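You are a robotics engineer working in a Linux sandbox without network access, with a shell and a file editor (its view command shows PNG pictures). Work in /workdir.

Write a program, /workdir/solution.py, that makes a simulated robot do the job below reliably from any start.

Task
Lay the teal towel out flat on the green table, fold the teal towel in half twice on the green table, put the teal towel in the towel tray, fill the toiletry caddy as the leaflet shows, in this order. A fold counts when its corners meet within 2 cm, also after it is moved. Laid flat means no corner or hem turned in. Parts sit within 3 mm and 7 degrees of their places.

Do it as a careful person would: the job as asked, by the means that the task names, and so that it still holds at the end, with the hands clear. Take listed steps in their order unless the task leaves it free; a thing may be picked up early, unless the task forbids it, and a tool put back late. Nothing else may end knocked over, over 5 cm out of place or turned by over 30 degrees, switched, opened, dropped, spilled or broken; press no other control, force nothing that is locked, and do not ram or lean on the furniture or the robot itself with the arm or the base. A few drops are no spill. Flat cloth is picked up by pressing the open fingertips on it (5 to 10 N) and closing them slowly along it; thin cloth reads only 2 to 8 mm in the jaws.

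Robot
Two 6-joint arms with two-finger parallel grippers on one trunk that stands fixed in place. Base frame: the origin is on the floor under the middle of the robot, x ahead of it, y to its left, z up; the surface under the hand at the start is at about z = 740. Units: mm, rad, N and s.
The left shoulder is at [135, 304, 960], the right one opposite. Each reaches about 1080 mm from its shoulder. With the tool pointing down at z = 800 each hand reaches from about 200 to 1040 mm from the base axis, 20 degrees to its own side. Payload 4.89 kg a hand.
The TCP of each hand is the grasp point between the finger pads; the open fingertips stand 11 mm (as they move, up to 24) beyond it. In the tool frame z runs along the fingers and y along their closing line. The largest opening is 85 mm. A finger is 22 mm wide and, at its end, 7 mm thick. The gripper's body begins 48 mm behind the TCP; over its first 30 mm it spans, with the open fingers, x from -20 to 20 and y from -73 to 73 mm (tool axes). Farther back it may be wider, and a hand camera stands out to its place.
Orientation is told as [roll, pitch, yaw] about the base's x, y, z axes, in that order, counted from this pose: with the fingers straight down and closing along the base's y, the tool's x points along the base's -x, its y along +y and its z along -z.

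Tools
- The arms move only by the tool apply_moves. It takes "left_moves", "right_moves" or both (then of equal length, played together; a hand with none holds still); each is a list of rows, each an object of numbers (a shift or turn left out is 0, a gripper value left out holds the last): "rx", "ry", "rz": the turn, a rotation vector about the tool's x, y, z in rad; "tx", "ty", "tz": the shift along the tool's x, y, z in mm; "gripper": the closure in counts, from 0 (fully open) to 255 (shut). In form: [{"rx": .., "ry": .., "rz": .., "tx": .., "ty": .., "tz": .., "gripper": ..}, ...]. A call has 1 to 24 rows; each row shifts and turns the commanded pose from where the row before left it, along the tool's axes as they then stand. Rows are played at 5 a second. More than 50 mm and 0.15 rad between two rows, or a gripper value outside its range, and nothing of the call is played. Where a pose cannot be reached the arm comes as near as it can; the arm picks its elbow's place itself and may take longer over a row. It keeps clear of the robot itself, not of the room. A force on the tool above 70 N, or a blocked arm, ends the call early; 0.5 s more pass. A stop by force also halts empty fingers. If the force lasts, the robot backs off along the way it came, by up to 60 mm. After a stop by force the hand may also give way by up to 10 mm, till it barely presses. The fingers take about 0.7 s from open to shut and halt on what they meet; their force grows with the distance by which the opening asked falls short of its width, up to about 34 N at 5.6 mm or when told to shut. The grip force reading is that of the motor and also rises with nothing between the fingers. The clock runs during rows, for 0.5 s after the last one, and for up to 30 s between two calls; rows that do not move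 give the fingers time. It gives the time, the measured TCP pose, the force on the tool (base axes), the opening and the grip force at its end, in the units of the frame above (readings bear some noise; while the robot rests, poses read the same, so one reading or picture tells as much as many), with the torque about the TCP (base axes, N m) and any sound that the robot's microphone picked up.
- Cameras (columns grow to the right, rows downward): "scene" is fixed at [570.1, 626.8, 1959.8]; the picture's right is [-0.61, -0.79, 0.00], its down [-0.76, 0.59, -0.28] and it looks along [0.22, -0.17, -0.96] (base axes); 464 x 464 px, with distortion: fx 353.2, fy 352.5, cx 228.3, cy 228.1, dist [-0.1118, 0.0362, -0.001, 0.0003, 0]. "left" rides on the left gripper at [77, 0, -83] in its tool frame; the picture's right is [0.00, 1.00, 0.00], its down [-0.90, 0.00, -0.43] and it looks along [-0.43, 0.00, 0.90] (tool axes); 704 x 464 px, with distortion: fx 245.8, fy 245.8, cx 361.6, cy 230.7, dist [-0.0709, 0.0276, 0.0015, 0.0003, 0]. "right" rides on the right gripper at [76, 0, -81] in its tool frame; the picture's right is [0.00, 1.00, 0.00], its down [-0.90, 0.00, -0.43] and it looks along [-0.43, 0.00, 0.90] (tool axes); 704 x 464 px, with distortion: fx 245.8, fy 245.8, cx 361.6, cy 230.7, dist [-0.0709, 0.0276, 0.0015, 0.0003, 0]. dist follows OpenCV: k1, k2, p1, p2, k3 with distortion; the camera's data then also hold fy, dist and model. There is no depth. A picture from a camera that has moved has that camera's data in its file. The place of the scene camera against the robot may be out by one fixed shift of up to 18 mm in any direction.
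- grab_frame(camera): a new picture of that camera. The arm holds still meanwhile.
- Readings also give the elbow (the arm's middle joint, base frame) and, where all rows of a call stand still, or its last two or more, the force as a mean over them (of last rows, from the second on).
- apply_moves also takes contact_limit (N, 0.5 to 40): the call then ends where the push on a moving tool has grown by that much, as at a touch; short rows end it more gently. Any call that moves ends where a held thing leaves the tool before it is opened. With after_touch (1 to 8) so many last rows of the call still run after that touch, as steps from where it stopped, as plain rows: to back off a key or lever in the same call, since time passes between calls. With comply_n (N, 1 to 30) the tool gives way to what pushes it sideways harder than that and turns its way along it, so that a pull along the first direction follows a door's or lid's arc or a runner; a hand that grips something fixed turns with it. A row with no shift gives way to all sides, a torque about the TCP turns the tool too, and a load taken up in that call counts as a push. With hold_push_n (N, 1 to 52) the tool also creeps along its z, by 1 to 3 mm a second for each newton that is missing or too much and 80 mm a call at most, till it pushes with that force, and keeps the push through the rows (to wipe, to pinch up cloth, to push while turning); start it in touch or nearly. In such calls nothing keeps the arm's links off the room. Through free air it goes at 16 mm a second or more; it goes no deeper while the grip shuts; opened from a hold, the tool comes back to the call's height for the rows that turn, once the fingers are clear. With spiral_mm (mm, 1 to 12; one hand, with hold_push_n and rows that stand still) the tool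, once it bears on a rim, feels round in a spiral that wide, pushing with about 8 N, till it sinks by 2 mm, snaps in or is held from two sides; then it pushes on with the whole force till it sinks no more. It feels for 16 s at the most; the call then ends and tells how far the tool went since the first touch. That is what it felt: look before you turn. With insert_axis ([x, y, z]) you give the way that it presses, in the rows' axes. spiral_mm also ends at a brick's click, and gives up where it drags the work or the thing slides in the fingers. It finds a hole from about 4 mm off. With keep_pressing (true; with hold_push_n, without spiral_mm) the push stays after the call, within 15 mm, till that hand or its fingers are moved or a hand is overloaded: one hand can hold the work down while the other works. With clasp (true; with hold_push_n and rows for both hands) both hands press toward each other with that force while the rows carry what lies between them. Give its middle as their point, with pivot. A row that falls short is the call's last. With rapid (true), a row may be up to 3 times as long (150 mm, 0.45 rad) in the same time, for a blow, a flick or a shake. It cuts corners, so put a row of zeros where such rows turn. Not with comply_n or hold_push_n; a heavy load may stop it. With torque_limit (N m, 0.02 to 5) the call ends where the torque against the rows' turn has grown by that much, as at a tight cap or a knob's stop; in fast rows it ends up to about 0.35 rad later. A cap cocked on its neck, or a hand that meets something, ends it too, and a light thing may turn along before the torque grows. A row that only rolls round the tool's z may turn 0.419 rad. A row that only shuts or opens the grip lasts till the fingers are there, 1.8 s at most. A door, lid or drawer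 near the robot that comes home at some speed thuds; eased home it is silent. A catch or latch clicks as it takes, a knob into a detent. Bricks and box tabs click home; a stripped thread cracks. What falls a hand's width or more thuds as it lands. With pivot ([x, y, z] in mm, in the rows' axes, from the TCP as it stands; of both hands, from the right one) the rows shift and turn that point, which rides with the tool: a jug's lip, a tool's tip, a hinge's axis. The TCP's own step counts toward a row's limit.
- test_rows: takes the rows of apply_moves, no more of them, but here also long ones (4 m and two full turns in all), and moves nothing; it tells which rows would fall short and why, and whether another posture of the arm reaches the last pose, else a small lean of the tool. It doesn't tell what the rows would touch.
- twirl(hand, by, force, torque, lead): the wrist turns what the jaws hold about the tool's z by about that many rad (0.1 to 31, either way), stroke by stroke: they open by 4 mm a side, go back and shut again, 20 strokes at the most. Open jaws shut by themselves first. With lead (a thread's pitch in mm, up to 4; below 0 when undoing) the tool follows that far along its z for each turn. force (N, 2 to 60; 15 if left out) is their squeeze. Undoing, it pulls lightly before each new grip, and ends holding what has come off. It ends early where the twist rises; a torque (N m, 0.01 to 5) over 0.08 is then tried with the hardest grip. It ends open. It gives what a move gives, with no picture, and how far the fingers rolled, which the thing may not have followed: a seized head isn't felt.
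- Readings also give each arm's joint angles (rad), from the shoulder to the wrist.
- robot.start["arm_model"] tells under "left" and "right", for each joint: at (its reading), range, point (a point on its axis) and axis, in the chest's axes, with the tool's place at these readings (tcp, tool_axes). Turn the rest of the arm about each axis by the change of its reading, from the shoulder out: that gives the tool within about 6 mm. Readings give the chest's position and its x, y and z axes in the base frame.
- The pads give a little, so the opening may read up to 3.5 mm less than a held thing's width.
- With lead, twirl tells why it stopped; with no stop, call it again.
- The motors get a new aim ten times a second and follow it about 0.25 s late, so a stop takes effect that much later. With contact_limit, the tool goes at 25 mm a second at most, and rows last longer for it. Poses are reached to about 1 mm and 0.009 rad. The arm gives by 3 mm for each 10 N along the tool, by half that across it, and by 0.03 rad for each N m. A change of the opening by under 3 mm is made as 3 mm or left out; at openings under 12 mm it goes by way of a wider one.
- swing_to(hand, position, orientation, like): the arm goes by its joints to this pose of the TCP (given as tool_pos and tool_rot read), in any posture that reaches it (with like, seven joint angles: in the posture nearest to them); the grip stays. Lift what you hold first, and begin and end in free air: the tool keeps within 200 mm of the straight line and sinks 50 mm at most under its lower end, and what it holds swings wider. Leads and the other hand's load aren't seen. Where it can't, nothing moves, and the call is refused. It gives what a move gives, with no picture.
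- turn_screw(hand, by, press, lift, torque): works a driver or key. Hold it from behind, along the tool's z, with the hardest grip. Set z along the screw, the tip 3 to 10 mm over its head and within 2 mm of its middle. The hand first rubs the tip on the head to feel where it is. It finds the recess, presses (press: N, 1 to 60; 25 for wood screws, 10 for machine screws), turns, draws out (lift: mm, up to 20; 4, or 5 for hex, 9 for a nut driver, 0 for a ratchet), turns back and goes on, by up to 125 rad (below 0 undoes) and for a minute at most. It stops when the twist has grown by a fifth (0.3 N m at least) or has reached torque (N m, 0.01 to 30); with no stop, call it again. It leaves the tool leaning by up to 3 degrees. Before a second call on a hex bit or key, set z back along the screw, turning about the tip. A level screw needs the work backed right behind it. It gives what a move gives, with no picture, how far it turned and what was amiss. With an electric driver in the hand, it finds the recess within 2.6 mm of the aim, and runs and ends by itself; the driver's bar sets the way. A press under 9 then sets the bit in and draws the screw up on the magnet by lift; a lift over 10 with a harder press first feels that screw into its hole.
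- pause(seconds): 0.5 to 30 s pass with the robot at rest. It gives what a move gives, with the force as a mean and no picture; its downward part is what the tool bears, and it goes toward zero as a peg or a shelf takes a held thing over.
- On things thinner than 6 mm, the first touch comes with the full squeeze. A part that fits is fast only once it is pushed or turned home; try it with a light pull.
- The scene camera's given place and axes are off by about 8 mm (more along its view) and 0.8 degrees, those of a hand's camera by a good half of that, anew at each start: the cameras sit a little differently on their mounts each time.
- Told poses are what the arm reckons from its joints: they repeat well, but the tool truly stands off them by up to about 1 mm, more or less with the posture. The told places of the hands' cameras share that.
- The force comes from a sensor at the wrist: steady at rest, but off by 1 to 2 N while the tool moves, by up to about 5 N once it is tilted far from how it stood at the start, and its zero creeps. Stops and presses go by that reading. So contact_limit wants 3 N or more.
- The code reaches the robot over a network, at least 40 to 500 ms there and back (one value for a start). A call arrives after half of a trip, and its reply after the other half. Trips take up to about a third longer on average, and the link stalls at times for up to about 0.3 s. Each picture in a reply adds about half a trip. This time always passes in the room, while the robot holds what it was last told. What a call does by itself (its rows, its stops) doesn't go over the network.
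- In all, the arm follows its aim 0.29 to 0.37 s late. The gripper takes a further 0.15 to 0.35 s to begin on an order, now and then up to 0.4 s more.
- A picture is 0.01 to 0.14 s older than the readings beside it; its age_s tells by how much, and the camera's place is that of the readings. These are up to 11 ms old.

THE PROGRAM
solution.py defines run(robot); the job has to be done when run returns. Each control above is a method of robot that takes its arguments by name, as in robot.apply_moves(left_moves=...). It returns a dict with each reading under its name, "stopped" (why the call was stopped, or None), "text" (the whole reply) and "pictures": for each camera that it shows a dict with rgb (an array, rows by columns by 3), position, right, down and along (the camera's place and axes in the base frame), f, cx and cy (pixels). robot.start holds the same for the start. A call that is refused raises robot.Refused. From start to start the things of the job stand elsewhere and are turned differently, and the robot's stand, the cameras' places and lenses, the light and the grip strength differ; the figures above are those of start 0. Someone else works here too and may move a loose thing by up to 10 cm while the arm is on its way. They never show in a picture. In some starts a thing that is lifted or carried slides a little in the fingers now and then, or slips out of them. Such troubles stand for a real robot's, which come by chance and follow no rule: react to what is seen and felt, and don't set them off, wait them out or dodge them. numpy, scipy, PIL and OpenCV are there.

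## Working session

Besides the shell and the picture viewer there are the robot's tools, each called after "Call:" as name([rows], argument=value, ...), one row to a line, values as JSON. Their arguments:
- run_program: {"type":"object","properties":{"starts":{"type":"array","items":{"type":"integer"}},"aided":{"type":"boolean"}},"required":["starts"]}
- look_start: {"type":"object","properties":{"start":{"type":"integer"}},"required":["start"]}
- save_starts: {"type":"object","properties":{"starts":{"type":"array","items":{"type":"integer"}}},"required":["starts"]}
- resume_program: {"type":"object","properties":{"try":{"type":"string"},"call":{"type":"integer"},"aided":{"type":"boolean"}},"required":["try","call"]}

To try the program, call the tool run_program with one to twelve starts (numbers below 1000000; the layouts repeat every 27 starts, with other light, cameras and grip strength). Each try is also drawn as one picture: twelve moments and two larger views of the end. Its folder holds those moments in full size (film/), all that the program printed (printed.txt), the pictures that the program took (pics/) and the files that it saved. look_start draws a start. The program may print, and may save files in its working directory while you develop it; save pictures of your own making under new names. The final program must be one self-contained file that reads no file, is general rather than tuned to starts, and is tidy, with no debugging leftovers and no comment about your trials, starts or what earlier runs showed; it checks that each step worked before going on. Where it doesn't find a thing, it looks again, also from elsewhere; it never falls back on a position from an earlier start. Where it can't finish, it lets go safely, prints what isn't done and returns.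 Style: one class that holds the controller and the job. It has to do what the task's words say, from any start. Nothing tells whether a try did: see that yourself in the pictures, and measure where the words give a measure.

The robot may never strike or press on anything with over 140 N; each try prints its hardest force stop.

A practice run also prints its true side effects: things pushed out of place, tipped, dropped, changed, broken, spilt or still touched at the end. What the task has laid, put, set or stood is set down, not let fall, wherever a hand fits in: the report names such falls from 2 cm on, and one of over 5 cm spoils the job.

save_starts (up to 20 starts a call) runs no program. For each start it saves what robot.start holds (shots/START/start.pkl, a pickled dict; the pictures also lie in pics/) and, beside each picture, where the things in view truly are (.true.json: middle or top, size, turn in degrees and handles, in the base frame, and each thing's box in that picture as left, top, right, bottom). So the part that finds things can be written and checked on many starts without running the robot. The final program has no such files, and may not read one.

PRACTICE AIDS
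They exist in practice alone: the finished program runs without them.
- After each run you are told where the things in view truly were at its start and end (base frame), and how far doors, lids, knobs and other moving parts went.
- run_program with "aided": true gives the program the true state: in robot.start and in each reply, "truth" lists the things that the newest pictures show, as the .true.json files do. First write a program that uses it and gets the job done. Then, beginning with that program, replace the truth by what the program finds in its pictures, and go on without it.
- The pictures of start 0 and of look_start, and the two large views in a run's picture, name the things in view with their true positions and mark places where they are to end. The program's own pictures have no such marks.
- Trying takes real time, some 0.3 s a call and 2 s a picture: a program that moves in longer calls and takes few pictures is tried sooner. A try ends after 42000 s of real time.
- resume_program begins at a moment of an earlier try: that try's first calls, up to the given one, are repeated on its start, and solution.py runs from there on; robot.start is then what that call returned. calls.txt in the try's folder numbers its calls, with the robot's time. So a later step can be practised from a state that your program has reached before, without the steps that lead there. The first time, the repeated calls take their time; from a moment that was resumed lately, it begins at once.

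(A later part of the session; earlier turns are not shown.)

```bash
cd /workdir; cat src/30_towel.py
```

```text
    # ------------------------------------------------------------ seeing the towel

    def overview(self, centre, span=420, spread=70):
        """Two pictures from above a point of the table, their long side across the table."""
        views = []
        for side in (-1, 1):
            target = self.world(centre + np.array([side * spread, 0]))
            turn = wrap(self.heading - azimuth('left', target) - .2)
            if posture('left', *self.pose('left'))[2] < turn - PI / 2 and turn > .4:
                turn -= PI
            views.append(self.look_at(target, span, turn))
        return views

    def find_edge(self):
        """Set the table's near edge exactly, from the left hand's camera."""
        for centre in ((0, 130), (0, 60), (0, 220)):
            views = self.overview(np.array(centre), 330)
            top = largest(ndimage.binary_opening(share(views, ('table', 'teal'), self.world(MAP)) > .5, iterations=2))
            edge = MAP[top.argmax(0), np.arange(MAP.shape[1])]
            edge = edge[(np.abs(edge[:, 0]) < 200) & (np.abs(edge[:, 1]) < 80)]
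            if len(edge) > 150:
                du, dv, u, v = cv2.fitLine(edge.astype(np.float32), cv2.DIST_HUBER, 0, .01, .01).ravel()
                self.origin, self.heading = self.world((0, v - u * dv / du - .7))[:2], self.heading - math.atan(dv / du)
                return
        raise RuntimeError("the table's edge was not found")

    def see_towel(self, centre, span, layers):
        """The towel's shape; also notes what else takes up room on the table."""
        self.withdraw()
        for offset in ((0, 0), (0, -60), (260, 0), (-160, 0)):
            views = self.overview(np.add(centre, offset), span)
            bare, teal = (share(views, colours, self.world(MAP, layers * LAYER - 2)) for colours in (('table', 'grey'), ('teal',)))
            other = share(views, set(PALETTE) - {'table', 'grey', 'teal'}, self.world(MAP))
            self.taken = ndimage.binary_opening((self.taken & (bare < .4)) | (other > .6), iterations=2) & (MAP[..., 1] > 8)
            shape = trace(teal > .55)
            if shape:
                return shape
        raise RuntimeError('the towel was not found')

    def corner_near(self, views, point, within, layers=1):
        """The towel's corner that lies next to a point."""
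        shape = trace(share(views, ['teal'], self.world(MAP, layers * LAYER - 2)) > .55)
        corners = [corner for corner in (shape.corners if shape else []) if norm(corner.point - point) < within]
        if not corners:
            raise RuntimeError('a corner of the towel is not where it should be')
        return min(corners, key=lambda corner: corner.flaw + norm(corner.point - point) / 6), shape

    @staticmethod
    def rectangle(shape):
        """The shape's corners nearest to those of the box around it: near and far toward -u, near and far toward u."""
        box = cv2.boxPoints(cv2.minAreaRect(shape.line.astype(np.float32)))
        box = [box[(box @ way).argmax()] for way in ((-1, -1), (-1, 1), (1, -1), (1, 1))]
        return [min(shape.corners + [Corner(point, None, 99)], key=lambda corner: norm(corner.point - point) + 40 * (corner.flaw == 99))
                for point in box]

    def is_flat(self, shape):
        a, b, c, d = corners = self.rectangle(shape)
        sides = np.array([norm(one.point - other.point) for one, other in ((a, c), (b, d), (a, b), (c, d))])
        return (max(corner.flaw for corner in corners) < 13 and shape.area > .965 * TOWEL_WIDTH * TOWEL_LENGTH
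                and np.abs(sides - np.repeat([TOWEL_WIDTH, TOWEL_LENGTH], 2)).max() < 14
                and shape.line[:, 1].min() > 2 and self.room(shape.line).min() > -6)

    @staticmethod
    def is_folded(shape, size):
        """Whether the outline is a full rectangle of this size; a layer that is out of place enlarges it."""
        sides = np.sort(cv2.minAreaRect(shape.line.astype(np.float32))[1])
        return bool(np.all(np.abs(sides - np.sort(size)) < 12)) and shape.area > .9 * sides.prod()

    # ------------------------------------------------------------ room on the table

    def room(self, points):
        """The distance from points of the table to the nearest thing on it other than the towel."""
        free = ndimage.distance_transform_edt(~self.taken) - ndimage.distance_transform_edt(self.taken)
        columns, rows = np.moveaxis(np.round((points - MAP[0, 0]) / MAP_PITCH).astype(int), -1, 0)
        return MAP_PITCH * free[rows.clip(0, len(free) - 1), columns.clip(0, len(free.T) - 1)]

    def choose_spot(self, size, nearest, farthest, merit, turns=np.linspace(-.12, .12, 9)):
        """Where to draw a cloth of some size onto the table, by free room and by merit(at).

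        The spot is its near corner toward -u and its turn; at(x, y) gives a point of the cloth for all spots.
        """
        u, v, turn = (axis.ravel() for axis in np.meshgrid(np.arange(-260, -60, 3.0), np.arange(nearest, farthest, 6.0), turns))
        corners = np.c_[u, v + size[0] * np.maximum(-turn, 0)]

        def at(x, y):
            return corners + x * unit(turn) + y * unit(turn + PI / 2)

        rim = [at(x, y) for x in (0, size[0]) for y in np.arange(size[1], -farthest, -12)]
        rim += [at(x, size[1]) for x in np.arange(0, size[0], 20)]
        room = self.room(np.array(rim)).min(0)
        best = (np.minimum(room, 24) + 6 * np.minimum(room - 7, 0) + merit(at) - 50 * np.abs(turn)).argmax()
        return np.r_[corners[best], turn[best]]

    def strain(self, hand, points, easy):
        """How far points of the table lie beyond a distance from an arm's base."""
        return np.maximum(distance(hand, self.world(points)) - easy, 0)

    def flat_spot(self):
        return self.choose_spot((TOWEL_WIDTH, TOWEL_LENGTH + 8), 28, 50, lambda at: (
            at(0, 0)[:, 1] / 30 - (self.strain('right', at(INSET, 0), 990) / 20) ** 2
            - (self.strain('left', at(TOWEL_WIDTH - INSET, 385), 1020) / 20) ** 2))

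    def fold_spot(self):
        """Where to make the first fold, so that the hands have room to take its side edge for the second."""
        tall = np.array([self.on_table(pose) for pose, _ in self.last_seen.values() if pose[2] > self.table_z + 45] + [(0, 1e4)])

        def merit(at):
            gaps = np.min([outside(tall - at(-20, y)[:, None], (110, 70)).min(1) for y in (17, 172)], 0) - 15
            return (2 * np.minimum(gaps, 14) - 2 * self.strain('right', at(12, 172), 968)
                    - self.strain('left', at(280, 285), 1030) / 2 - np.abs(at(0, 0)[:, 1] - 100) / 100)

        return self.choose_spot((TOWEL_WIDTH + 6, 240), 36, 240, merit)

    # ------------------------------------------------------------ handling cloth

    def tip(self, hand):
        """A hand's fingertips as u, v and height over the table."""
        position, axes = self.pose(hand)
        tip = position + TIP * axes[:, 2]
        return np.r_[self.on_table(tip), tip[2] - self.table_z]

    def has_cloth(self, hand):
        return 1.2 < self.opening(hand) < 20

    def square(self, right, left, height, back=0.0, lean=.2):
        """Both hands at two points, closing across the table, or turned back from that by an angle."""
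        tip = self.world(left, height)
        for more in np.arange(0, .6, .02):
            pose = aim('left', tip, self.heading + PI + back + more, azimuth('left', tip))
            if -MAX_WRIST < posture('left', *pose)[2] < 1:
                break
        return {'right': outward('right', self.world(right, height), lean, back * .94), 'left': pose}

    def withdraw(self):
        """Take the empty right hand out of the way."""
        u, v, height = self.tip('right')
        if u > -330 and not self.has_cloth('right'):
            self.move({'right': outward('right', self.world((u - 20, v), max(height, 170)), .3)},
                      {'right': outward('right', self.world((-400, 250), 280), .5)}, rest=0)

    def carry(self, *stations, **options):
        if not self.move(*stations, **options) or not all(map(self.has_cloth, stations[0])):
            raise RuntimeError('the towel slipped from the fingers')

    def pinch(self, poses, opening=35, corner=None, layers=1):
        """Pinch up cloth at poses, given by hand, whose fingertips are on the table, if a corner is still there."""
        def lifted(height):
            return {hand: (position + (height + 11 * norm(axes[:2, 2])) * UP, axes) for hand, (position, axes) in poses.items()}

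        self.move(lifted(130), opening=opening, rest=2)
        if corner is not None:
            self.corner_near([self.look()], corner, 9, layers)
        self.move(lifted(30), step=30)
        for hand in poses:
            self.move({hand: lifted(-6)[hand]}, step=5, contact_limit=4, rest=0)
        closing = [{'gripper': round(count)} for count in (*np.linspace((85 - opening) * 3, 210, 5), 255)]
        self.play({hand: closing + [{}] * 3 for hand in poses}, hold_push_n=7)
        if not all(map(self.has_cloth, poses)):
            raise RuntimeError('the fingers did not catch the towel')

    def let_go(self, hands, opening=45):
        self.set_fingers(hands, opening)
        self.shift(hands, 90 * UP, step=25, rest=0)

    def put_down(self):
        """Lay whatever cloth the hands hold along the free lane, and let go."""
        hands = [hand for hand in HANDS if self.has_cloth(hand)]
        if all(self.tip(hand)[2] < 35 for hand in hands):
            hands = []
        for hand in HANDS:
            if hand not in hands:
                self.set_fingers([hand], 45)
                self.shift([hand], max(150 - self.tip(hand)[2], 0) * UP, step=25, rest=0)
        if hands == ['right']:
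            self.park('left')
        self.withdraw()
        if hands:
            width = min(norm(self.tip('left') - self.tip('right')), 200) * (len(hands) - 1)
            u = self.flat_spot()[0] + (TOWEL_WIDTH - width) / 2
            u -= self.strain('right', (u, 140), 1030) * ('right' in hands)
            start, height = self.tip(hands[0])[1], self.tip(hands[0])[2]
            path = [self.square((u, v), (u + width, v), z) for v, z in ((start, max(height, 200)), (140, 550), (160, 400), (370, 30))]
            self.move(*({hand: station[hand] for hand in hands} for station in path), step=25)
            self.loose_corner = self.tip(hands[0])[:2]
            self.let_go(hands)

    def take_end(self, right, left):
        """Pinch up the two corners of the near end; gives the distance between the hands."""
        end = np.r_[right, bearing(left - right)]
        grips = placed(end, [(INSET, 10), (norm(left - right) - INSET, 10)])
        self.pinch(self.square(*grips, 0, -end[2], 0), corner=left)
        self.carry(self.square(*grips + (0, 25), 80, -end[2]), self.square(*grips + (0, 10), 280, -end[2]), step=35, rest=0)
        return norm(grips[1] - grips[0]) - 1

    def drape(self, spot, width, stretch=False):
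        """Hang the towel beyond the near edge and start drawing it over that edge toward a spot.

        Gives held(y, height): the hands' poses that keep it straight, y counted from the spot.
        """
        def held(y, height):
            grips = placed(spot, [(TOWEL_WIDTH - INSET - width, y + lead), (TOWEL_WIDTH - INSET, y)])
            return self.square(*grips, height, -spot[2])

        lead, edge = 0, -placed(spot, (TOWEL_WIDTH / 2, 0))[1]
        self.carry(held(edge - 60, 425), step=30, rest=2)
        if stretch:
            width = 285
            self.move({'right': held(edge - 60, 425)['right']}, step=5, contact_limit=3.5)
            width = norm(self.tip('left') - self.tip('right')) - 6
        self.carry(*(held(edge + y, height) for y, height in ((-50, 380), (-45, 260), (15, 165), (215, 105))), step=30, rest=2)
        across = np.arange(TOWEL_WIDTH - 90, TOWEL_WIDTH + 60)
        points = placed(spot, np.stack(np.meshgrid(across, edge + np.arange(25, 45, 4)), -1))
        covered = share([self.look()], ['teal'], self.world(points, 10)).mean(0) > .5
        if covered.any():
            lead = np.clip(width * (across[covered].max() - TOWEL_WIDTH) / 200, -45, 45)
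        return held

    # ------------------------------------------------------------ laying the towel flat

    def free_end(self, shape):
        """The right and the left corner of a short edge that faces the robot within reach, if there is one."""
        ends = []
        for right, left in itertools.permutations(shape.corners, 2):
            edge = left.point - right.point
            if (shape.area > .6 * TOWEL_WIDTH * TOWEL_LENGTH and -25 < norm(edge) - TOWEL_WIDTH < 15 and edge[0] > .85 * norm(edge)
                    and max(left.flaw, right.flaw) < 14 and (left.inward + right.inward)[1] > 1 and min(left.point[1], right.point[1]) > 1
                    and not self.strain('right', right.point, 1050) and not self.strain('left', left.point, 960)):
                ends.append((left.flaw + right.flaw, len(ends), (right.point, left.point)))
        return min(ends)[2] if ends else None

    def spread(self, width, stretch=False):
        """Draw the towel that both hands hold by a short edge out over the table, and let go."""
        held = self.drape(self.flat_spot(), width, stretch)
        self.carry(held(340, 55), held(386, 12), step=25, rest=2)
        self.let_go(HANDS, 35)

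    def open_out(self, shape, depth):
        """Find a short edge by way of a diagonal, and lay the towel out from it.

        The lowest point of a hanging towel is a corner. With two opposite corners held apart, the other two
        hang free and can be laid on the table. If the towel did not hang by a corner, only one is laid open.
        """
        centre, options = shape.line.mean(0), [(1e3, 0, shape.line.mean(0))]
        for corner in shape.corners:
            lengthwise = corner.inward @ unit(self.heading - azimuth('left', self.world(corner.point)))
            point = corner.point + (depth + 14 * lengthwise ** 2) * corner.inward
            if self.room(point) > 22 and point[1] > 20 and not self.strain('left', point, 1060):
                known = self.loose_corner is not None and norm(corner.point - self.loose_corner) < 50
                options.append((corner.flaw - 20 * known, len(options), point))
        self.loose_corner = None
        self.pinch({'left': outward('left', self.world(min(options)[2]))})
        u = self.flat_spot()[0] + 35
        hang = np.array([u + 100.0, 200])
        hang[0] -= self.strain('right', hang, 1040)
        self.carry(*({'left': outward('left', self.world(*station))}
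                     for station in ((self.tip('left')[:2], 110), ((centre + hang) / 2, 380), (hang, 520), (hang, 640))), step=30)
        self.take_tail(hang)
        along, across, end = unit(-.35), unit(PI / 2 - .35), np.array([u, 360])
        width = norm(self.tip('left') - self.tip('right')) - 8

        def held(back, height):
            return {hand: outward(hand, self.world(end - back * across + offset * along, height), lean)
                    for hand, offset, lean in (('right', 0, .8), ('left', width, 0))}

        self.carry(held(250, 380), step=25, rest=6)
        self.carry(held(250, 290), held(200, 230), held(70, 115), held(0, 55), step=25)
        if width < 425:
            self.loose_corner = end
            return self.let_go(HANDS)
        self.let_go(['left'])
        self.take_flap(end + (35, -205))

    def take_tail(self, hang):
        """With the right hand, take the lowest corner of the towel that hangs from the left."""
        ahead = raised(unit(azimuth('right', self.world(hang))), 0)
        aside = np.cross(UP, ahead)
        sideways, heights = np.meshgrid(np.arange(-160, 161, 1.5), np.arange(50, 440, 1.5))
        points = self.world(hang) + heights[..., None] * UP + sideways[..., None] * aside
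        for _ in range(3):
            rays = []
            for side in (-60, 60):
                self.move({'right': outward('right', self.world(hang, 260) - 230 * ahead + side * aside, 1.45, .2)}, opening=85, rest=5)
                view = self.look('right')
                cloth = largest(ndimage.binary_opening(share([view], ['teal'], points) > .5))
                if not cloth.any():
                    raise RuntimeError('the hanging towel was not found')
                rays.append((view['position'], points[cloth & (heights < heights[cloth].min() + 6)].mean(0) - view['position']))
            (a, from_a), (b, from_b) = rays
            spans = np.linalg.lstsq(np.c_[from_a, -from_b], b - a, rcond=None)[0].clip(.75, 1.25)
            tail = (a + spans[0] * from_a + b + spans[1] * from_b) / 2 + 17 * UP
            self.move({'right': outward('right', tail - 80 * ahead + 15 * UP, 1.25)},
                      {'right': outward('right', tail + 16 * ahead - 3 * UP, 1.25)}, step=25)
            self.set_fingers(['right'], 0)
            if self.has_cloth('right'):
                return
        raise RuntimeError("the towel's lowest corner was not caught")

    def take_flap(self, expected):
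        """With the left hand, take the corner that shares a short edge with the right hand's; then spread the towel."""
        corner, _ = self.corner_near(self.overview(expected + (40, -20), 300, 40), expected, 90)
        turn = bearing(corner.inward) - PI / 4
        right, left = self.tip('right')[:2], corner.point + turned((10, INSET), turn)
        self.pinch({'left': self.square(right, left, 0, PI / 2 - turn)['left']})
        width = min(norm(left - right), 225)

        def held(at, height, back):
            return self.square(at, at + width * unit(-back), height, back, .3)

        self.carry({'left': self.square(right, left, 70, PI / 2 - turn)['left'], 'right': self.pose('right')},
                   held(right + (20, -10), 200, .42 * PI), held(right + (25, -70), 380, .2 * PI),
                   held(right + (20, -220), 460, 0), step=30, rest=0)
        self.spread(width, stretch=True)

    # ------------------------------------------------------------ folding

    def fold_over(self, expected, inset, width, layers, start, reach, end_height):
        """The towel's lower edge lies on the table: bring the held edge back over it in an arc, and let go."""
        corner, shape = self.corner_near([self.look()], expected, 60, layers)
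        along = turned(corner.inward, PI / 4)
        offsets = (shape.line - corner.point) @ np.c_[along, turned(along, -PI / 2)]
        edge = shape.line[(offsets[:, 0] > 10) & (offsets[:, 0] < width) & (np.abs(offsets[:, 1]) < 20)]
        along = straight_line(edge[edge[:, 0].argsort()[::-1]])[1]
        left = corner.point + inset * along
        extra = end_height - 24
        arc = ((-15, reach - 10 + extra / 2), (.35 * reach, .88 * reach + extra / 2), (.68 * reach, .63 * reach + .7 * extra),
               (.865 * reach, .3 * reach + .55 * end_height), (.96 * reach, end_height))
        self.carry(*(self.square(left + width * along + shift, left + shift, height, -bearing(-along))
                     for shift, height in (((start - back) * turned(along, -PI / 2), height) for back, height in arc)), step=20, rest=2)
        self.let_go(HANDS)
        return corner.point

    def fold_across(self, end):
        """First fold: take the near corners, draw the towel over the table's edge and bring them back onto its far end."""
        spot = self.fold_spot()
        width = self.take_end(*end)
        held = self.drape(spot, width)
        self.carry(held(285, 200), held(250, 175), held(215, 165), step=25, rest=2)
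        return self.fold_over(placed(spot, (TOWEL_WIDTH, 0)), 13, width, 1, 196, 169, 24)

    def fold_along(self, shape):
        """Second fold: take the side edge, turn the towel in the air, draw it over the table's edge and fold it."""
        a, b, _, _ = (corner.point for corner in self.rectangle(shape))
        slant = bearing(b - a) - PI / 2
        left, right = a + turned((12, 17), slant), a + turned((12, 172), slant)
        width = norm(left - right) - 2
        u = self.choose_spot((210, 170), 30, 31, lambda at: (
            -self.strain('right', at(33, -65), 1030) / 3 - np.abs(at(0, 0)[:, 0] + 140) / 50), [0])[0] + 33
        self.pinch({'right': outward('right', self.world(right, 6), .22, PI / 2 - .1),
                    'left': aim('left', self.world(left, 6), self.heading + 1.5 * PI, self.heading, .22)}, 40, a, 2)
        if min(map(self.opening, HANDS)) < 6:
            raise RuntimeError('the fingers caught only one layer')

        def held(at, height, back=0.0):
            return self.square(at, at + width * unit(-back), height, back, .3)

        clear = right[0] + 75 - self.strain('right', right + (75, 0), 1045)
        self.carry(held(right + (30, 0), 70, PI / 2), step=20, rest=0)
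        self.carry(held((clear, right[1] - 30), 200, .45 * PI), held((clear, right[1] / 2 + 30), 305, .3 * PI),
                   held((u, -35), 295), step=30, rest=4)
        self.carry(*(held((u, v), height) for v, height in ((-35, 220), (45, 210), (115, 190), (255, 115))), step=22, rest=2)
        return self.fold_over((u + width + 17, 33), 17, width, 2, 149, 112, 36)

    # ------------------------------------------------------------ into the tray

    def find_tray(self):
        """The tray's middle and its turn, counted so that its short side runs about along u."""
        for centre in ((300, 210), (380, 210), (300, 120), (300, 320)):
            views = self.overview(np.array(centre), 380)
            wood = [share(views, ('board', 'wood', 'dark wood', 'orange', 'brown', 'terracotta', 'white'), self.world(MAP, height)) > .5
                    for height in (0, TRAY_HEIGHT)]
            patch = largest(ndimage.binary_opening(wood[0] & wood[1] & (MAP[..., 0] > 0) & (MAP[..., 1] > 4), iterations=3))
            if patch.any():
                middle, sides, degrees = cv2.minAreaRect(MAP[patch].astype(np.float32))
                if norm(np.sort(sides) - TRAY_INSIDE - 12) < 20:
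                    return np.array(middle), wrap(math.radians(degrees + 90 * (sides[0] > sides[1])), PI)
        raise RuntimeError('the towel tray was not found')

    def sideways(self, point, height, direction, lean):
        """The left hand pointing along a direction of the table, one finger under the other."""
        axes = attitude(self.heading - direction + PI / 2, lean * unit(self.heading - direction))
        return {'left': (self.world(point, height) - TIP * axes[:, 2], axes)}

    def slide_out(self, corner):
        """Slide the folded towel till its loose corners stand out over the table's edge."""
        def pressing(height):
            tip = self.world(corner + (-95, 60), height)
            return {'left': aim('left', tip, self.heading + PI, 0)}

        self.move(pressing(90), opening=35, rest=0)
        self.move(pressing(34), step=25)
        self.move(pressing(0), step=4, contact_limit=3.5, rest=0)
        self.shift(['left'], self.world((0, -42)) - self.world((0, corner[1])), step=12, hold_push_n=3, rest=2)
        self.shift(['left'], 90 * UP, step=25, rest=0)

    def put_in_tray(self, shape):
        """Clamp the folded towel by its loose corners and lay it into the tray."""
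        middle, turn = self.tray = self.find_tray()
        corner = self.rectangle(shape)[2].point
        self.slide_out(corner)
        corner = self.corner_near(self.overview(corner * (1, 0) + (-40, 0), 240, 30), (corner[0], -42), 50, 3)[0].point
        direction = math.radians(142)
        way, grip = unit(direction), np.array([corner[0] - 40, -13])
        self.move(self.sideways(grip - 60 * way, 140, direction, 1.2), self.sideways(grip - 80 * way, 13, direction, 1.2), opening=85)
        self.move(self.sideways(grip, 11, direction, 1.2), step=15)
        self.set_fingers(['left'], 0)
        self.carry(*(self.sideways(grip + ahead * way, height, direction, 1.2) for ahead, height in ((15, 70), (70, 160), (90, 245))), step=20)
        direction = turn + math.radians(47)
        way = unit(direction)
        grip = middle + turned((-98, -124), turn) + 45 * way
        self.carry(self.sideways(grip + 140 * way, 235, direction - .23, 1.25), step=30, rest=4)
        self.carry(*(self.sideways(grip + ahead * way, height, direction - aside, lean) for ahead, height, aside, lean in (
            (140, 175, .23, 1.25), (85, 120, 0, 1.15), (35, 65, 0, 1.05), (0, 46, 0, 1.0))), step=10, rest=2)
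        self.set_fingers(['left'], 28)
        self.move(self.sideways(grip - 55 * way, 55, direction, 1.0), self.sideways(grip - 70 * way, 140, direction, .8), step=12)
```

```bash
cd /workdir; cat src/35_job.py src/40_caddy.py; cat dev/build.sh dev/tail1.py dev/tail2.py dev/r1.py dev/r2.py dev/mock.py dev/labels.py
```

```text
    # ------------------------------------------------------------ the towel's part of the job

    def lies_in_tray(self, shape):
        middle, turn = self.tray
        return outside(turned(shape.line - middle, -turn), TRAY_INSIDE).max() < 6

    def do_towel(self, rounds=24):
        """Look at the towel and take the step that its state calls for, till it lies folded in the tray."""
        folds, lays, mishaps = 0, 0, 0
        for _ in range(rounds):
            shape = self.see_towel(*self.towel_view)
            self.towel_view = WHOLE_LANE
            if folds and not self.is_folded(shape, FOLDED_SIZES[folds]):
                shape = self.see_towel(shape.line.mean(0), 420, 2 * folds)
                if not self.is_folded(shape, FOLDED_SIZES[folds]):
                    folds = 0
                    continue
            if folds == 2 and self.tray and self.lies_in_tray(shape):
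                return
            end = self.free_end(shape)
            try:
                if folds == 2:
                    self.put_in_tray(shape)
                    self.towel_view = self.tray[0], 300, 5
                elif folds == 1:
                    self.towel_view, folds = (self.fold_along(shape) + (-100, 70), 260, 4), 2
                elif end and self.is_flat(shape):
                    self.towel_view, folds, lays = (self.fold_across(end) + (-147, 100), 330, 2), 1, 0
                elif end and lays < 3:
                    lays += 1
                    self.spread(self.take_end(*end))
                else:
                    lays = 0
                    self.open_out(shape, INSET + 6 * (mishaps % 3))
            except RuntimeError as mishap:
                print(mishap)
                mishaps += 1
                self.put_down()
        raise RuntimeError('the towel does not lie folded in its tray')

    # ------------------------------------------------------------ finding toiletries

    def find_part(self, views, part, centre, half):
        """A loose part's top as x, y, z, yaw and whether it lies on its side; None if it is not in the views."""
        pitch = 2.0 if half > 60 else 1.0
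        cells = grid(centre, half, pitch)
        free = (self.on_table(cells)[..., 1] > 0) & (self.on_table(cells)[..., 1] < 520)
        for other in self.seated:
            free &= norm(cells - self.place_of(other)) > other.top[0] / 2 + 8
        if part.colour in ('brown', 'terracotta', 'orange', 'white'):
            free &= outside(turned(cells - self.caddy[:2], -self.caddy[3]), CADDY_SIZE) > 0
        shapes = [(self.table_z + base + part.height, part.top, False) for base in (BOARD_HEIGHT, 0)]
        if part in BOTTLES:
            shapes.append((self.table_z + BOTTLE_WIDTH / 2 + 3, (BOTTLE_BODY, BOTTLE_WIDTH), True))
        best = .15, None
        for top, size, lying in shapes:
            score, yaws = match(self.part_area(views, part, raised(cells, top), lying), size, pitch)
            score *= free
            for _ in range(2):
                cell = np.unravel_index(score.argmax(), score.shape)
                if score[cell] < best[0]:
                    break
                fitted, agreement = fit_outline(views, flat_model(*outline(size)), np.r_[cells[cell], top, yaws[cell]],
                                                (4, 4, 4, .1), (pitch + .7, 1.5, 1), far_side=not lying)
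                if agreement > .5 and score[cell] * agreement > best[0]:
                    best = score[cell] * agreement, (fitted, lying)
                score[norm(cells - cells[cell]) < 25] = 0
        return best[1]

    @staticmethod
    def part_area(views, part, points, lying):
        """How much a level grid of points looks like the top of a part."""
        pitch = points[0, 1, 0] - points[0, 0, 0]
        if part in BOTTLES and not lying:
            shoulder = cv2.GaussianBlur(share(views, [part.colour], points - 20 * UP), (0, 0), 10 / pitch)
            return share(views, ['white'], points) * np.minimum(5 * shoulder, 1)
        area = share(views, [part.colour], points)
        if lying or part.colour == 'terracotta':
            area = cv2.morphologyEx(area, cv2.MORPH_CLOSE, cv2.getStructuringElement(cv2.MORPH_ELLIPSE, (int(36 / pitch) | 1,) * 2))
        return area

    def place_of(self, part):
        return self.caddy[:2] + turned(part.place, self.caddy[3])

    def survey(self, spread=1.0):
        """Look over the board from three sides and note where the loose parts are."""
        self.rise()
        views = [self.look_at(self.world(self.board + np.multiply(offset, spread)), 320, turn)
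                 for offset, turn in (((0, -70), -1.2), ((0, 0), .3), ((-70, 0), 1.9))]
        self.track_caddy(views)
        self.last_seen = {}
        for part in PARTS:
            found = part not in self.seated and self.find_part(views, part, self.world(self.board)[:2], 330)
            if found:
                self.last_seen[part] = found

    def rise(self, height=150):
        climb = self.table_z + height - self.pose('left')[0][2]
        if climb > 0:
            self.shift(['left'], climb * UP, rest=0)

    def circle(self, xy, z, turns, opening=None):
        """Pictures with the upright tool over one point, at several turns of the wrist."""
        views = []
        for turn in turns:
            swing = posture('left', raised(xy, z), TOOL_DOWN)[1]
            self.go(raised(xy, z), attitude(swing + turn), opening=opening, rest=2)
            views.append(self.look())
        return views

    def inspect(self, part):
        """Find a part and look at it from all round; gives its pose, whether it lies, and the views."""
        for attempt in range(5):
            if part not in self.last_seen:
                self.survey(1 + attempt * .4)
            if part not in self.last_seen:
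                continue
            pose, _ = self.last_seen.pop(part)
            self.rise()
            turns = np.array([-2.1, 0, 2.1]) * np.copysign(1, -posture('left', *self.pose('left'))[2])
            views = self.circle(pose[:2], self.table_z + 150, turns, opening=85)
            found = self.find_part(views, part, pose[:2], 50)
            if found:
                self.last_seen[part] = found
                if norm(found[0][:2] - pose[:2]) < 15:
                    return (*found, views)
        raise RuntimeError(f'the {part.name} was not found')

    # ------------------------------------------------------------ handling toiletries

    def finger_room(self, part, pose, yaw):
        """The least gap between the opened fingers and other things, for a grip at this yaw."""
        fingers = np.array([(x, y * (part.top[0] / 2 + 16)) for x in (-11, 0, 11) for y in (-1, 1)])
        fingers = pose[:2] + turned(fingers, yaw)
        gaps = [outside(turned(fingers - at[:2], -at[3]), (77, 30) if lying else other.foot or other.top).min()
                for other, (at, lying) in self.last_seen.items() if other is not part and at[2] > pose[2] - part.hold - 3]
        if self.caddy[2] > pose[2] - part.hold - 3:
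            gaps.append(outside(turned(fingers - self.caddy[:2], -self.caddy[3]), CADDY_SIZE).min())
        return min(gaps + [12])

    def choose_yaws(self, part, pose, facing):
        """The tool's yaw for taking a part, and its yaw against the caddy for setting it down."""
        plans = []
        for pick in (pose[3] + np.array([PI / 2, -PI / 2]) if len(part.top) == 2 else np.arange(0, 2 * PI, PI / 12)):
            if facing is not None:
                puts = [pick - facing - PI / 2]
            else:
                puts = [PI / 2, -PI / 2] + [PI / 2 - .3, PI / 2 + .3] * (len(part.top) == 1)
            for put in puts:
                if self.can_turn_to(pose[:2], pick) and self.can_turn_to(self.place_of(part), self.caddy[3] + put):
                    swing = abs(wrap(self.caddy[3] + put - pick))
                    plans.append((self.finger_room(part, pose, pick) - abs(wrap(put - PI / 2)) - .2 * swing, pick, put))
        return max(plans)[1:]

    def settle(self, point, axes, drop):
        """Bring the point that lies a drop below the TCP to a place, as nearly as the arm can."""
        self.go(point - drop * axes[:, 2], axes, step=20, rest=2)
        for _ in range(2):
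            position, now = self.pose('left')
            miss = point - position - drop * now[:, 2]
            if norm(miss[:2]) < .25:
                break
            self.go(point - drop * axes[:, 2], axes, rest=2)

    def take(self, part, pose, yaw):
        """Grip a standing part by its top; False if it has moved meanwhile or is not held."""
        width, axes = part.top[0], attitude(yaw)
        drop = fingertip(width)
        self.go(raised(pose[:2], self.pose('left')[0][2]), axes, opening=min(width + 16, 85), rest=0)
        self.settle(pose[:3] + 14 * UP, axes, drop)
        again, agreement = fit_outline([self.look()], flat_model(*outline(part.top)), pose, (4, 4, .1, .1), (2, 1.2), far_side=True)
        if agreement < .4 or norm(again[:2] - pose[:2]) > 2:
            return False
        if not self.shift(['left'], -(14 + part.hold) * UP, step=5, contact_limit=6):
            return False
        self.set_fingers(['left'], width - 5)
        return self.holds(width)

    def holds(self, width):
        return width - 4 < self.opening('left') < width + 3 and self.reading['left_gripper_force'] > 5

    def seat(self, part, axes, drop):
        """Lower a held part into its place; True if it went all the way."""
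        floor = self.caddy[2] - POCKET_DEPTH + part.seat
        mouth = floor + (POCKET_DEPTH if part.foot else 10)
        self.settle(raised(self.place_of(part), mouth + 4), axes, drop)
        self.shift(['left'], (floor - mouth - 6) * UP, step=2, contact_limit=4)
        short = self.pose('left')[0][2] - drop - floor
        if short > 3 and part.name != 'soap':
            self.play({'left': [{}] * 3}, hold_push_n=8, spiral_mm=4)
            short = self.pose('left')[0][2] - drop - floor
        return short < (3 if part.name != 'soap' else 8)

    def put_in(self, part):
        """One try at moving a part to its place in the caddy."""
        pose, lying, views = self.inspect(part)
        if lying:
            return self.stand_up(part, pose, views)
        pick, put = self.choose_yaws(part, pose, self.label_facing(part, pose, views))
        if not self.take(part, pose, pick):
            self.set_fingers(['left'], min(part.top[0] + 16, 85))
            del self.last_seen[part]
            return
        drop = self.pose('left')[0][2] - pose[2] + part.height
        height = self.table_z + 108 + drop
        self.go(raised(pose[:2], height), attitude(pick), step=25, rest=0)
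        self.go(raised(self.place_of(part), height), attitude(self.caddy[3] + put), step=30, rest=2)
        self.track_caddy([self.look()])
        done = self.holds(part.top[0]) and self.seat(part, attitude(self.caddy[3] + put), drop)
        self.set_fingers(['left'], part.top[0] + 8)
        self.shift(['left'], 20 * UP, step=8, rest=0)
        del self.last_seen[part]
        if done:
            self.seated.add(part)

    def label_facing(self, part, pose, views):
        return None

    def stand_up(self, part, pose, views):
        pass
#!/bin/bash
cd /workdir; cat src/[0-8]*.py dev/tail1.py dev/tail2.py dev/$1.py > solution.py; python3 -m py_compile solution.py; python3 -m pyflakes solution.py 2>/dev/null


# ======================= dev harness
import builtins
def print(*a):
    with open('log.txt','a') as f: builtins.print(*a,file=f)
    if str(a[0]).startswith(('RESULT','FAILED')): builtins.print(*a)
np.set_printoptions(precision=1,suppress=True,linewidth=200)
NAMES=dict(zip([p.name for p in PARTS],['shampoo bottle','conditioner bottle','shower gel bottle','body lotion bottle','lip balm tin','cotton bud pot','soap dish','pot lid','lavender soap']))
class Spy:
    def __init__(s,r): s.r=r; s.start=r.start; s.truth={t['name']:t for t in r.start.get('truth') or []}; s.Refused=r.Refused; s.n=0; s.pics=0; s.time=0
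    def __getattr__(s,name):
        def call(**kw):
            r=getattr(s.r,name)(**kw); s.n+=1; s.time=r.get('time',s.time)
            for t in r.get('truth') or []: s.truth[t['name']]=t
            if 'left_tool_pos' in r:
                extra=[l for l in r['text'].split('chest axes')[-1].split('\n')[1:] if l and 'changed by as much' not in l]
                if extra or r['stopped']: print('    #%d'%s.n,str(r['stopped'])[:70],'|',' | '.join(extra)[:260])
            return r
        return call
_fit=fit_outline; LASTFIT=[None]
def fit_outline(*a,**k):
    r=_fit(*a,**k); LASTFIT[0]=r; return r
class Dev(Housekeeper):
    def T(s,n): return s.robot.truth.get(NAMES.get(n,n))
    def say(s,*a): print('#%d t%d'%(s.robot.n,s.robot.time),*a)
    def inspect(s,part):
        r=super().inspect(part); t=s.T(part.name)
        s.say('inspect',part.name,r[0],'lying' if r[1] else '', (np.r_[r[0][:2]-t['centre'][:2],r[0][2]-t['foot_top_z'][1]],t['yaw'],t['tilt']) if t else ''); return r
    def take(s,part,pose,yaw):
        r=super().take(part,pose,yaw); s.say(' take',r,'check',LASTFIT[0][0][:2]-pose[:2],'%.2f'%LASTFIT[0][1],'at',s.pose('left')[0]-pose[:3],'open',s.opening('left'),s.reading['left_gripper_force']); return r
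    def settle(s,point,axes,drop):
        n=s.robot.n; super().settle(point,axes,drop); p,R=s.pose('left'); s.say('  settle',s.robot.n-n,point-p-drop*R[:,2])
    def track_caddy(s,views):
        old=s.caddy.copy(); r=super().track_caddy(views); s.say('  caddy',r,'%.2f'%LASTFIT[0][1],(s.caddy-old)*[1,1,1,57.3]); return r
    def seat(s,part,axes,drop):
        r=super().seat(part,axes,drop); p,R=s.pose('left')
        s.say(' seat',r,'foot over caddy top %.1f'%(p[2]-drop-s.caddy[2]),'xy',(p+drop*R[:,2])[:2]-s.place_of(part),'F',s.reading['left_force'],'open',s.opening('left')); return r
    def report(s):
        c=s.T('toiletry caddy')
        if not c: return
        a=math.radians(c['yaw']); print('caddy',c['centre'],c['yaw'],c['tilt'])
        for p in PARTS:
            t=s.T(p.name); print('  %-15s'%p.name,turned(np.subtract(t['centre'][:2],c['centre'][:2]),-a)-p.place,t['foot_top_z'],'yaw',wrap(t['yaw']-c['yaw'],360),'tilt',t['tilt'])
def fmt(a): return '('+','.join('%d'%round(x) for x in np.ravel(a))+')'
class DevT(Dev):
    def tw(s,tag):
        t=s.T('teal towel')
        if not t: return s.say(tag)
        K=np.array(t['own_corners']); Q=np.c_[s.on_table(K),K[:,2]-740]
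        s.say(tag,' '.join(fmt(q) for q in Q),'open',t['lies_open'],'top',int(t['top_z']-740))
        return Q
    def see_towel(s,*a,**k):
        r=super().see_towel(*a,**k); s.tw('SEE'); print('      area %.3f'%(r.area/295/410),'box',fmt(np.sort(cv2.minAreaRect(r.line.astype(np.float32))[1])),'room %d'%s.room(r.line).min(),' '.join(fmt(c.point)+'f%.0f'%c.flaw for c in r.corners)); return r
    def corner_near(s,views,point,*a):
        try: r=super().corner_near(views,point,*a)
        finally: s.tw('NEAR '+fmt(point))
        print('      found',r[0].point,'f%.0f'%r[0].flaw); return r
    def pinch(s,poses,*a,**k):
        try: super().pinch(poses,*a,**k)
        finally: s.say('pinch',*[h[0]+fmt(s.tip(h))+' o%.1f'%s.opening(h) for h in poses])
    def carry(s,*st,**k):
        try: super().carry(*st,**k)
        finally:
            e={h:s.pose(h)[0]-st[-1][h][0] for h in st[-1]}
            s.tw(' carry '+' '.join(h[0]+fmt(s.tip(h))+(' OFF'+fmt(e[h]) if norm(e[h])>6 else '')+(' F%d'%norm(s.reading[h+'_force']) if norm(s.reading[h+'_force'])>6 else '') for h in st[0])+' |')
    def take_tail(s,hang):
        r=super().take_tail(hang); s.tw('tail %s %s o%.1f |'%(r,fmt(s.tip('right')),s.opening('right'))); return r
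    def let_go(s,*a):
        super().let_go(*a); s.tw(' letgo')
    def flat_spot(s):
        r=super().flat_spot(); s.say('  flatspot',r*[1,1,57.3]); return r
    def fold_spot(s):
        r=super().fold_spot(); s.say('  foldspot',r*[1,1,57.3]); return r
    def find_tray(s):
        r=super().find_tray(); t=s.T('towel tray inside'); s.say('tray',r[0],'%.1f'%math.degrees(r[1]),t and (s.on_table(np.array(t['top'])),wrap(math.degrees(s.heading)-t['yaw'],180))); return r
    def gap(s,tag,pairs):
        Q=s.tw(tag)
        if Q is None: return
        if pairs==1:
            m=min(([(0,1),(3,2)],[(0,3),(1,2)]),key=lambda m:sum(norm(Q[i,:2]-Q[j,:2]) for i,j in m))
            out=sorted((Q[i,0],(Q[i]-Q[j])[:2]*np.sign(Q[i,2]-Q[j,2])) for i,j in m)
            print('RESULT',tag,'top-bottom',[o[1].round() .tolist() for o in out])
        else:
            Q=Q[Q[:,2].argsort()]; print('RESULT',tag,'max %.0f'%max(norm(a[:2]-b[:2]) for a in Q for b in Q),' '.join(fmt(q-Q[0]) for q in Q[1:]))
    def drape(s,*a):
        h=super().drape(*a); s.say('  drape',{n:np.round(c.cell_contents,1).tolist() for n,c in zip(h.__code__.co_freevars,h.__closure__) if n in('lead','width')}); return h
    def is_flat(s,shape):
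        r=super().is_flat(shape)
        if r: print('RESULT flat t%d'%s.robot.time)
        return r
    def is_folded(s,shape,size):
        r=super().is_folded(shape,size); s.gap('fold%d %s box%s t%d'%(1+(size[0]<250),r,fmt(np.sort(cv2.minAreaRect(shape.line.astype(np.float32))[1])),s.robot.time),1+(size[0]<250)); return r
    def setup(k):
        v=k.find_table(); k.board=k.table_patch(v,-1); k.calibrate(k.board); k.find_edge()
        t=k.T('green table'); k.say('table',k.on_table(np.array(t['top'])),'%.2f'%math.degrees(k.heading),'z %.1f'%k.table_z)
        k.survey(); k.say('parts',len(k.last_seen))
def run(robot):
    k=Dev(Spy(robot)); v=k.find_table(); k.board=k.table_patch(v,-1); k.say('table',k.origin,math.degrees(k.heading),k.board)
    k.calibrate(k.board); k.say('cal',k.caddy*[1,1,1,57.3],k.mount['left']*[1,1,1,57.3,57.3,57.3],LASTFIT[0][1])
    p=k.world((-560,150),60); k.go(p+[0,0,100],attitude(0))
    if robot.start['left_tool_pos'][0]%2<1:
      for w in (85,58,44,23,0):
        k.go(p*[1,1,0]+[0,0,k.table_z+fingertip(w)+6],attitude(0),opening=w,rest=4); f0=k.reading['left_force'][2]
        k.shift(['left'],-10*UP,step=1,contact_limit=4); f=k.reading['left_force'][2]-f0
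        k.say('tip',w,k.opening('left'),'%.1f'%(k.pose('left')[0][2]+.3*f-k.table_z),'F %.1f'%f); k.shift(['left'],20*UP)
    k.survey(); k.say({p.name:v[0] for p,v in k.last_seen.items()})
    for part in PARTS:
        for _ in range(2):
            if part not in k.seated: k.put_in(part)
    k.rise(200); k.look_at(k.caddy[:3],220,0.3); k.report()
def run(robot):
    k=DevT(Spy(robot)); k.setup()
    try: k.do_towel(7); print('RESULT done')
    except RuntimeError as e: print('FAILED',e)
import sys,os; sys.path.insert(0,'/workdir'); sys.path.insert(0,'/workdir/dev'); os.chdir('/tmp')
import solution as S
from solution import *
import builtins; print=builtins.print
from vis import truth
import inspect as I
class Mock:
    Refused=Exception
    def __init__(s):
        s.P={'left':[np.array([450.,510,1090]),TOOL_DOWN.copy(),85],'right':[np.array([440.,-420,1070]),attitude(1.5),85]}; s.t=0; s.start=s.read(); s.seen=set()
    def read(s):
        r={'stopped':None,'time':s.t,'text':''}
        for h,(p,R,o) in s.P.items():
            r[h+'_tool_pos']=p.tolist(); r[h+'_tool_rot']=Rotation.from_matrix(R@TOOL_DOWN).as_euler('xyz').tolist(); r[h+'_opening']=o; r[h+'_force']=[0,0,0]; r[h+'_gripper_force']=20
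        return r
    def apply_moves(s,**k):
        for h in HANDS:
            for row in k.get(h+'_moves',[]):
                p,R,o=s.P[h]; t=np.array([row.get(a,0) for a in('tx','ty','tz')]); r=np.array([row.get(a,0) for a in('rx','ry','rz')])
                assert norm(t)<=50 and norm(r)<=.15,(t,r)
                p=p+R@t; R=R@Rotation.from_rotvec(r).as_matrix()
                if 'gripper' in row: assert 0<=row['gripper']<=255; o=max(85-row['gripper']/3,8)
                s.P[h]=[p,R,o]; st,_,w=posture(h,p,R)
                if st>817 or abs(w)>2.97 or st<250:
                    f=[(x.function,x.lineno) for x in I.stack() if x.filename.endswith('solution.py') and x.function not in('call','play','move','carry','go','shift')][:2]
                    if (h,str(f)) not in s.seen: s.seen.add((h,str(f))); print('   reach',h,int(st),round(w,2),f,K.on_table(p).round(),int(p[2]-740))
        s.t+=.2*max(len(v) for a,v in k.items() if a.endswith('moves'))+.8
        return s.read()
def rect(u,v,a,b): return trace(outside(MAP-(u+a/2,v+b/2),(a,b))<0)
for i in map(int,sys.argv[1:]):
    T=truth(i); K=k=Housekeeper(Mock()); k.heading=PI/4; k.origin=np.array(T['green table']['top'][:2])-421*unit(-PI/4)
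    def box(t,size): return outside(turned(k.world(MAP)[...,:2]-t.get('top',t.get('centre'))[:2],-math.radians(t['yaw'])),size)<0
    k.taken=box(T['towel tray inside'],(240,300))|box(T['toiletries board'],(220,345))|box(T['toiletry caddy'],(200,122))|(MAP[...,1]>550)
    k.last_seen={p:(np.r_[T[n]['centre'][:2],T[n]['foot_top_z'][1],0],False) for p,n in zip(PARTS,NAMES.values())}
    k.look=lambda c='left':None
    fs=k.flat_spot(); fo=k.fold_spot(); print(i,'flat',fs*[1,1,57.3],'fold',fo*[1,1,57.3])
    views=[]
    k.look=lambda c='left':{'position':k.pose(c)[0]+k.pose(c)[1]@(77,0,-83)}
    S.share=lambda v,c,p:((p[...,2]>740+150)&(norm(p[...,:2]-p[0,len(p[0])//2,:2])<30)).astype(float)
    def near(views,point,within,layers=1):
        if within==90: s=rect(point[0],point[1],200,100); return k.rectangle(s)[0],s
        s=rect(point[0]-200,point[1],200,100); return k.rectangle(s)[2],s
    k.corner_near=near
    t=T['towel tray inside']; k.find_tray=lambda:(k.overview(np.array((300,210)),380) and k.on_table(np.array(t['top'])),math.radians(wrap(45-t['yaw'],180)))
    def srect(sp,a,b): return trace(outside(turned(MAP-placed(sp,(a/2,b/2)),-sp[2]),(a,b))<0)
    k.overview(np.array((-20,230)))
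    k.open_out(rect(-80,125,200,150),16); k.withdraw(); k.overview(np.array((-20,230)))
    s=srect(fs,295,410); e=k.free_end(s); k.spread(k.take_end(*e)); k.withdraw(); k.overview(np.array((-20,230)))
    print('   room',k.room(s.line).min(),k.room(srect(fo,295,205).line).min()); assert k.is_flat(s)
    b=k.fold_across(e); k.withdraw(); k.overview(b+(-147,100),330)
    b=k.fold_along(srect(fo,295,205)); k.withdraw(); k.overview(b+(-100,70),260)
    k.put_in_tray(rect(b[0]-205,b[1],205,147)); k.overview(k.tray[0],300)
    k.pinch({'left':outward('left',k.world((0,200)))}); k.go(*outward('left',k.world((-80,200),640))); k.put_down()
    print('   time',int(k.robot.t))
import sys; sys.path.insert(0,'/workdir'); sys.path.insert(0,'/workdir/dev')
from solution import *
import builtins; print=builtins.print
from vis import loadpic
from PIL import Image
COL={'table':(150,190,160),'teal':(0,140,140),'board':(220,190,140),'wood':(200,150,80),'dark wood':(90,60,30),'white':(255,255,255),'grey':(120,120,120),'green':(0,200,0),'pink':(255,100,180),'blue':(0,0,255),'orange':(255,130,0),'lavender':(180,140,255),'yellow':(255,255,0),'terracotta':(200,80,50),'brown':(110,50,40)}
class Rb:
    start={}
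    def grab_frame(s,camera): return {'pictures':{camera:s.p}}
def view(k,f):
    cam=f.split('_')[-1][:-4]; k.robot.p=loadpic(f); return k.look(cam)
def keeper():
    k=Housekeeper(Rb()); k.gripper_mask=lambda c,v:np.zeros(v['rgb'].shape[:2],bool); return k
if __name__=='__main__':
    rows=[]
    for f in sys.argv[1:]:
        k=keeper(); v=view(k,f); lab=np.array([COL[n] for n in PALETTE],np.uint8)[v['label']]
        rows.append(np.vstack([v['rgb'][:300,150:600],lab[:300,150:600]]))
    Image.fromarray(np.hstack(rows)).save('/tmp/m.png')
```

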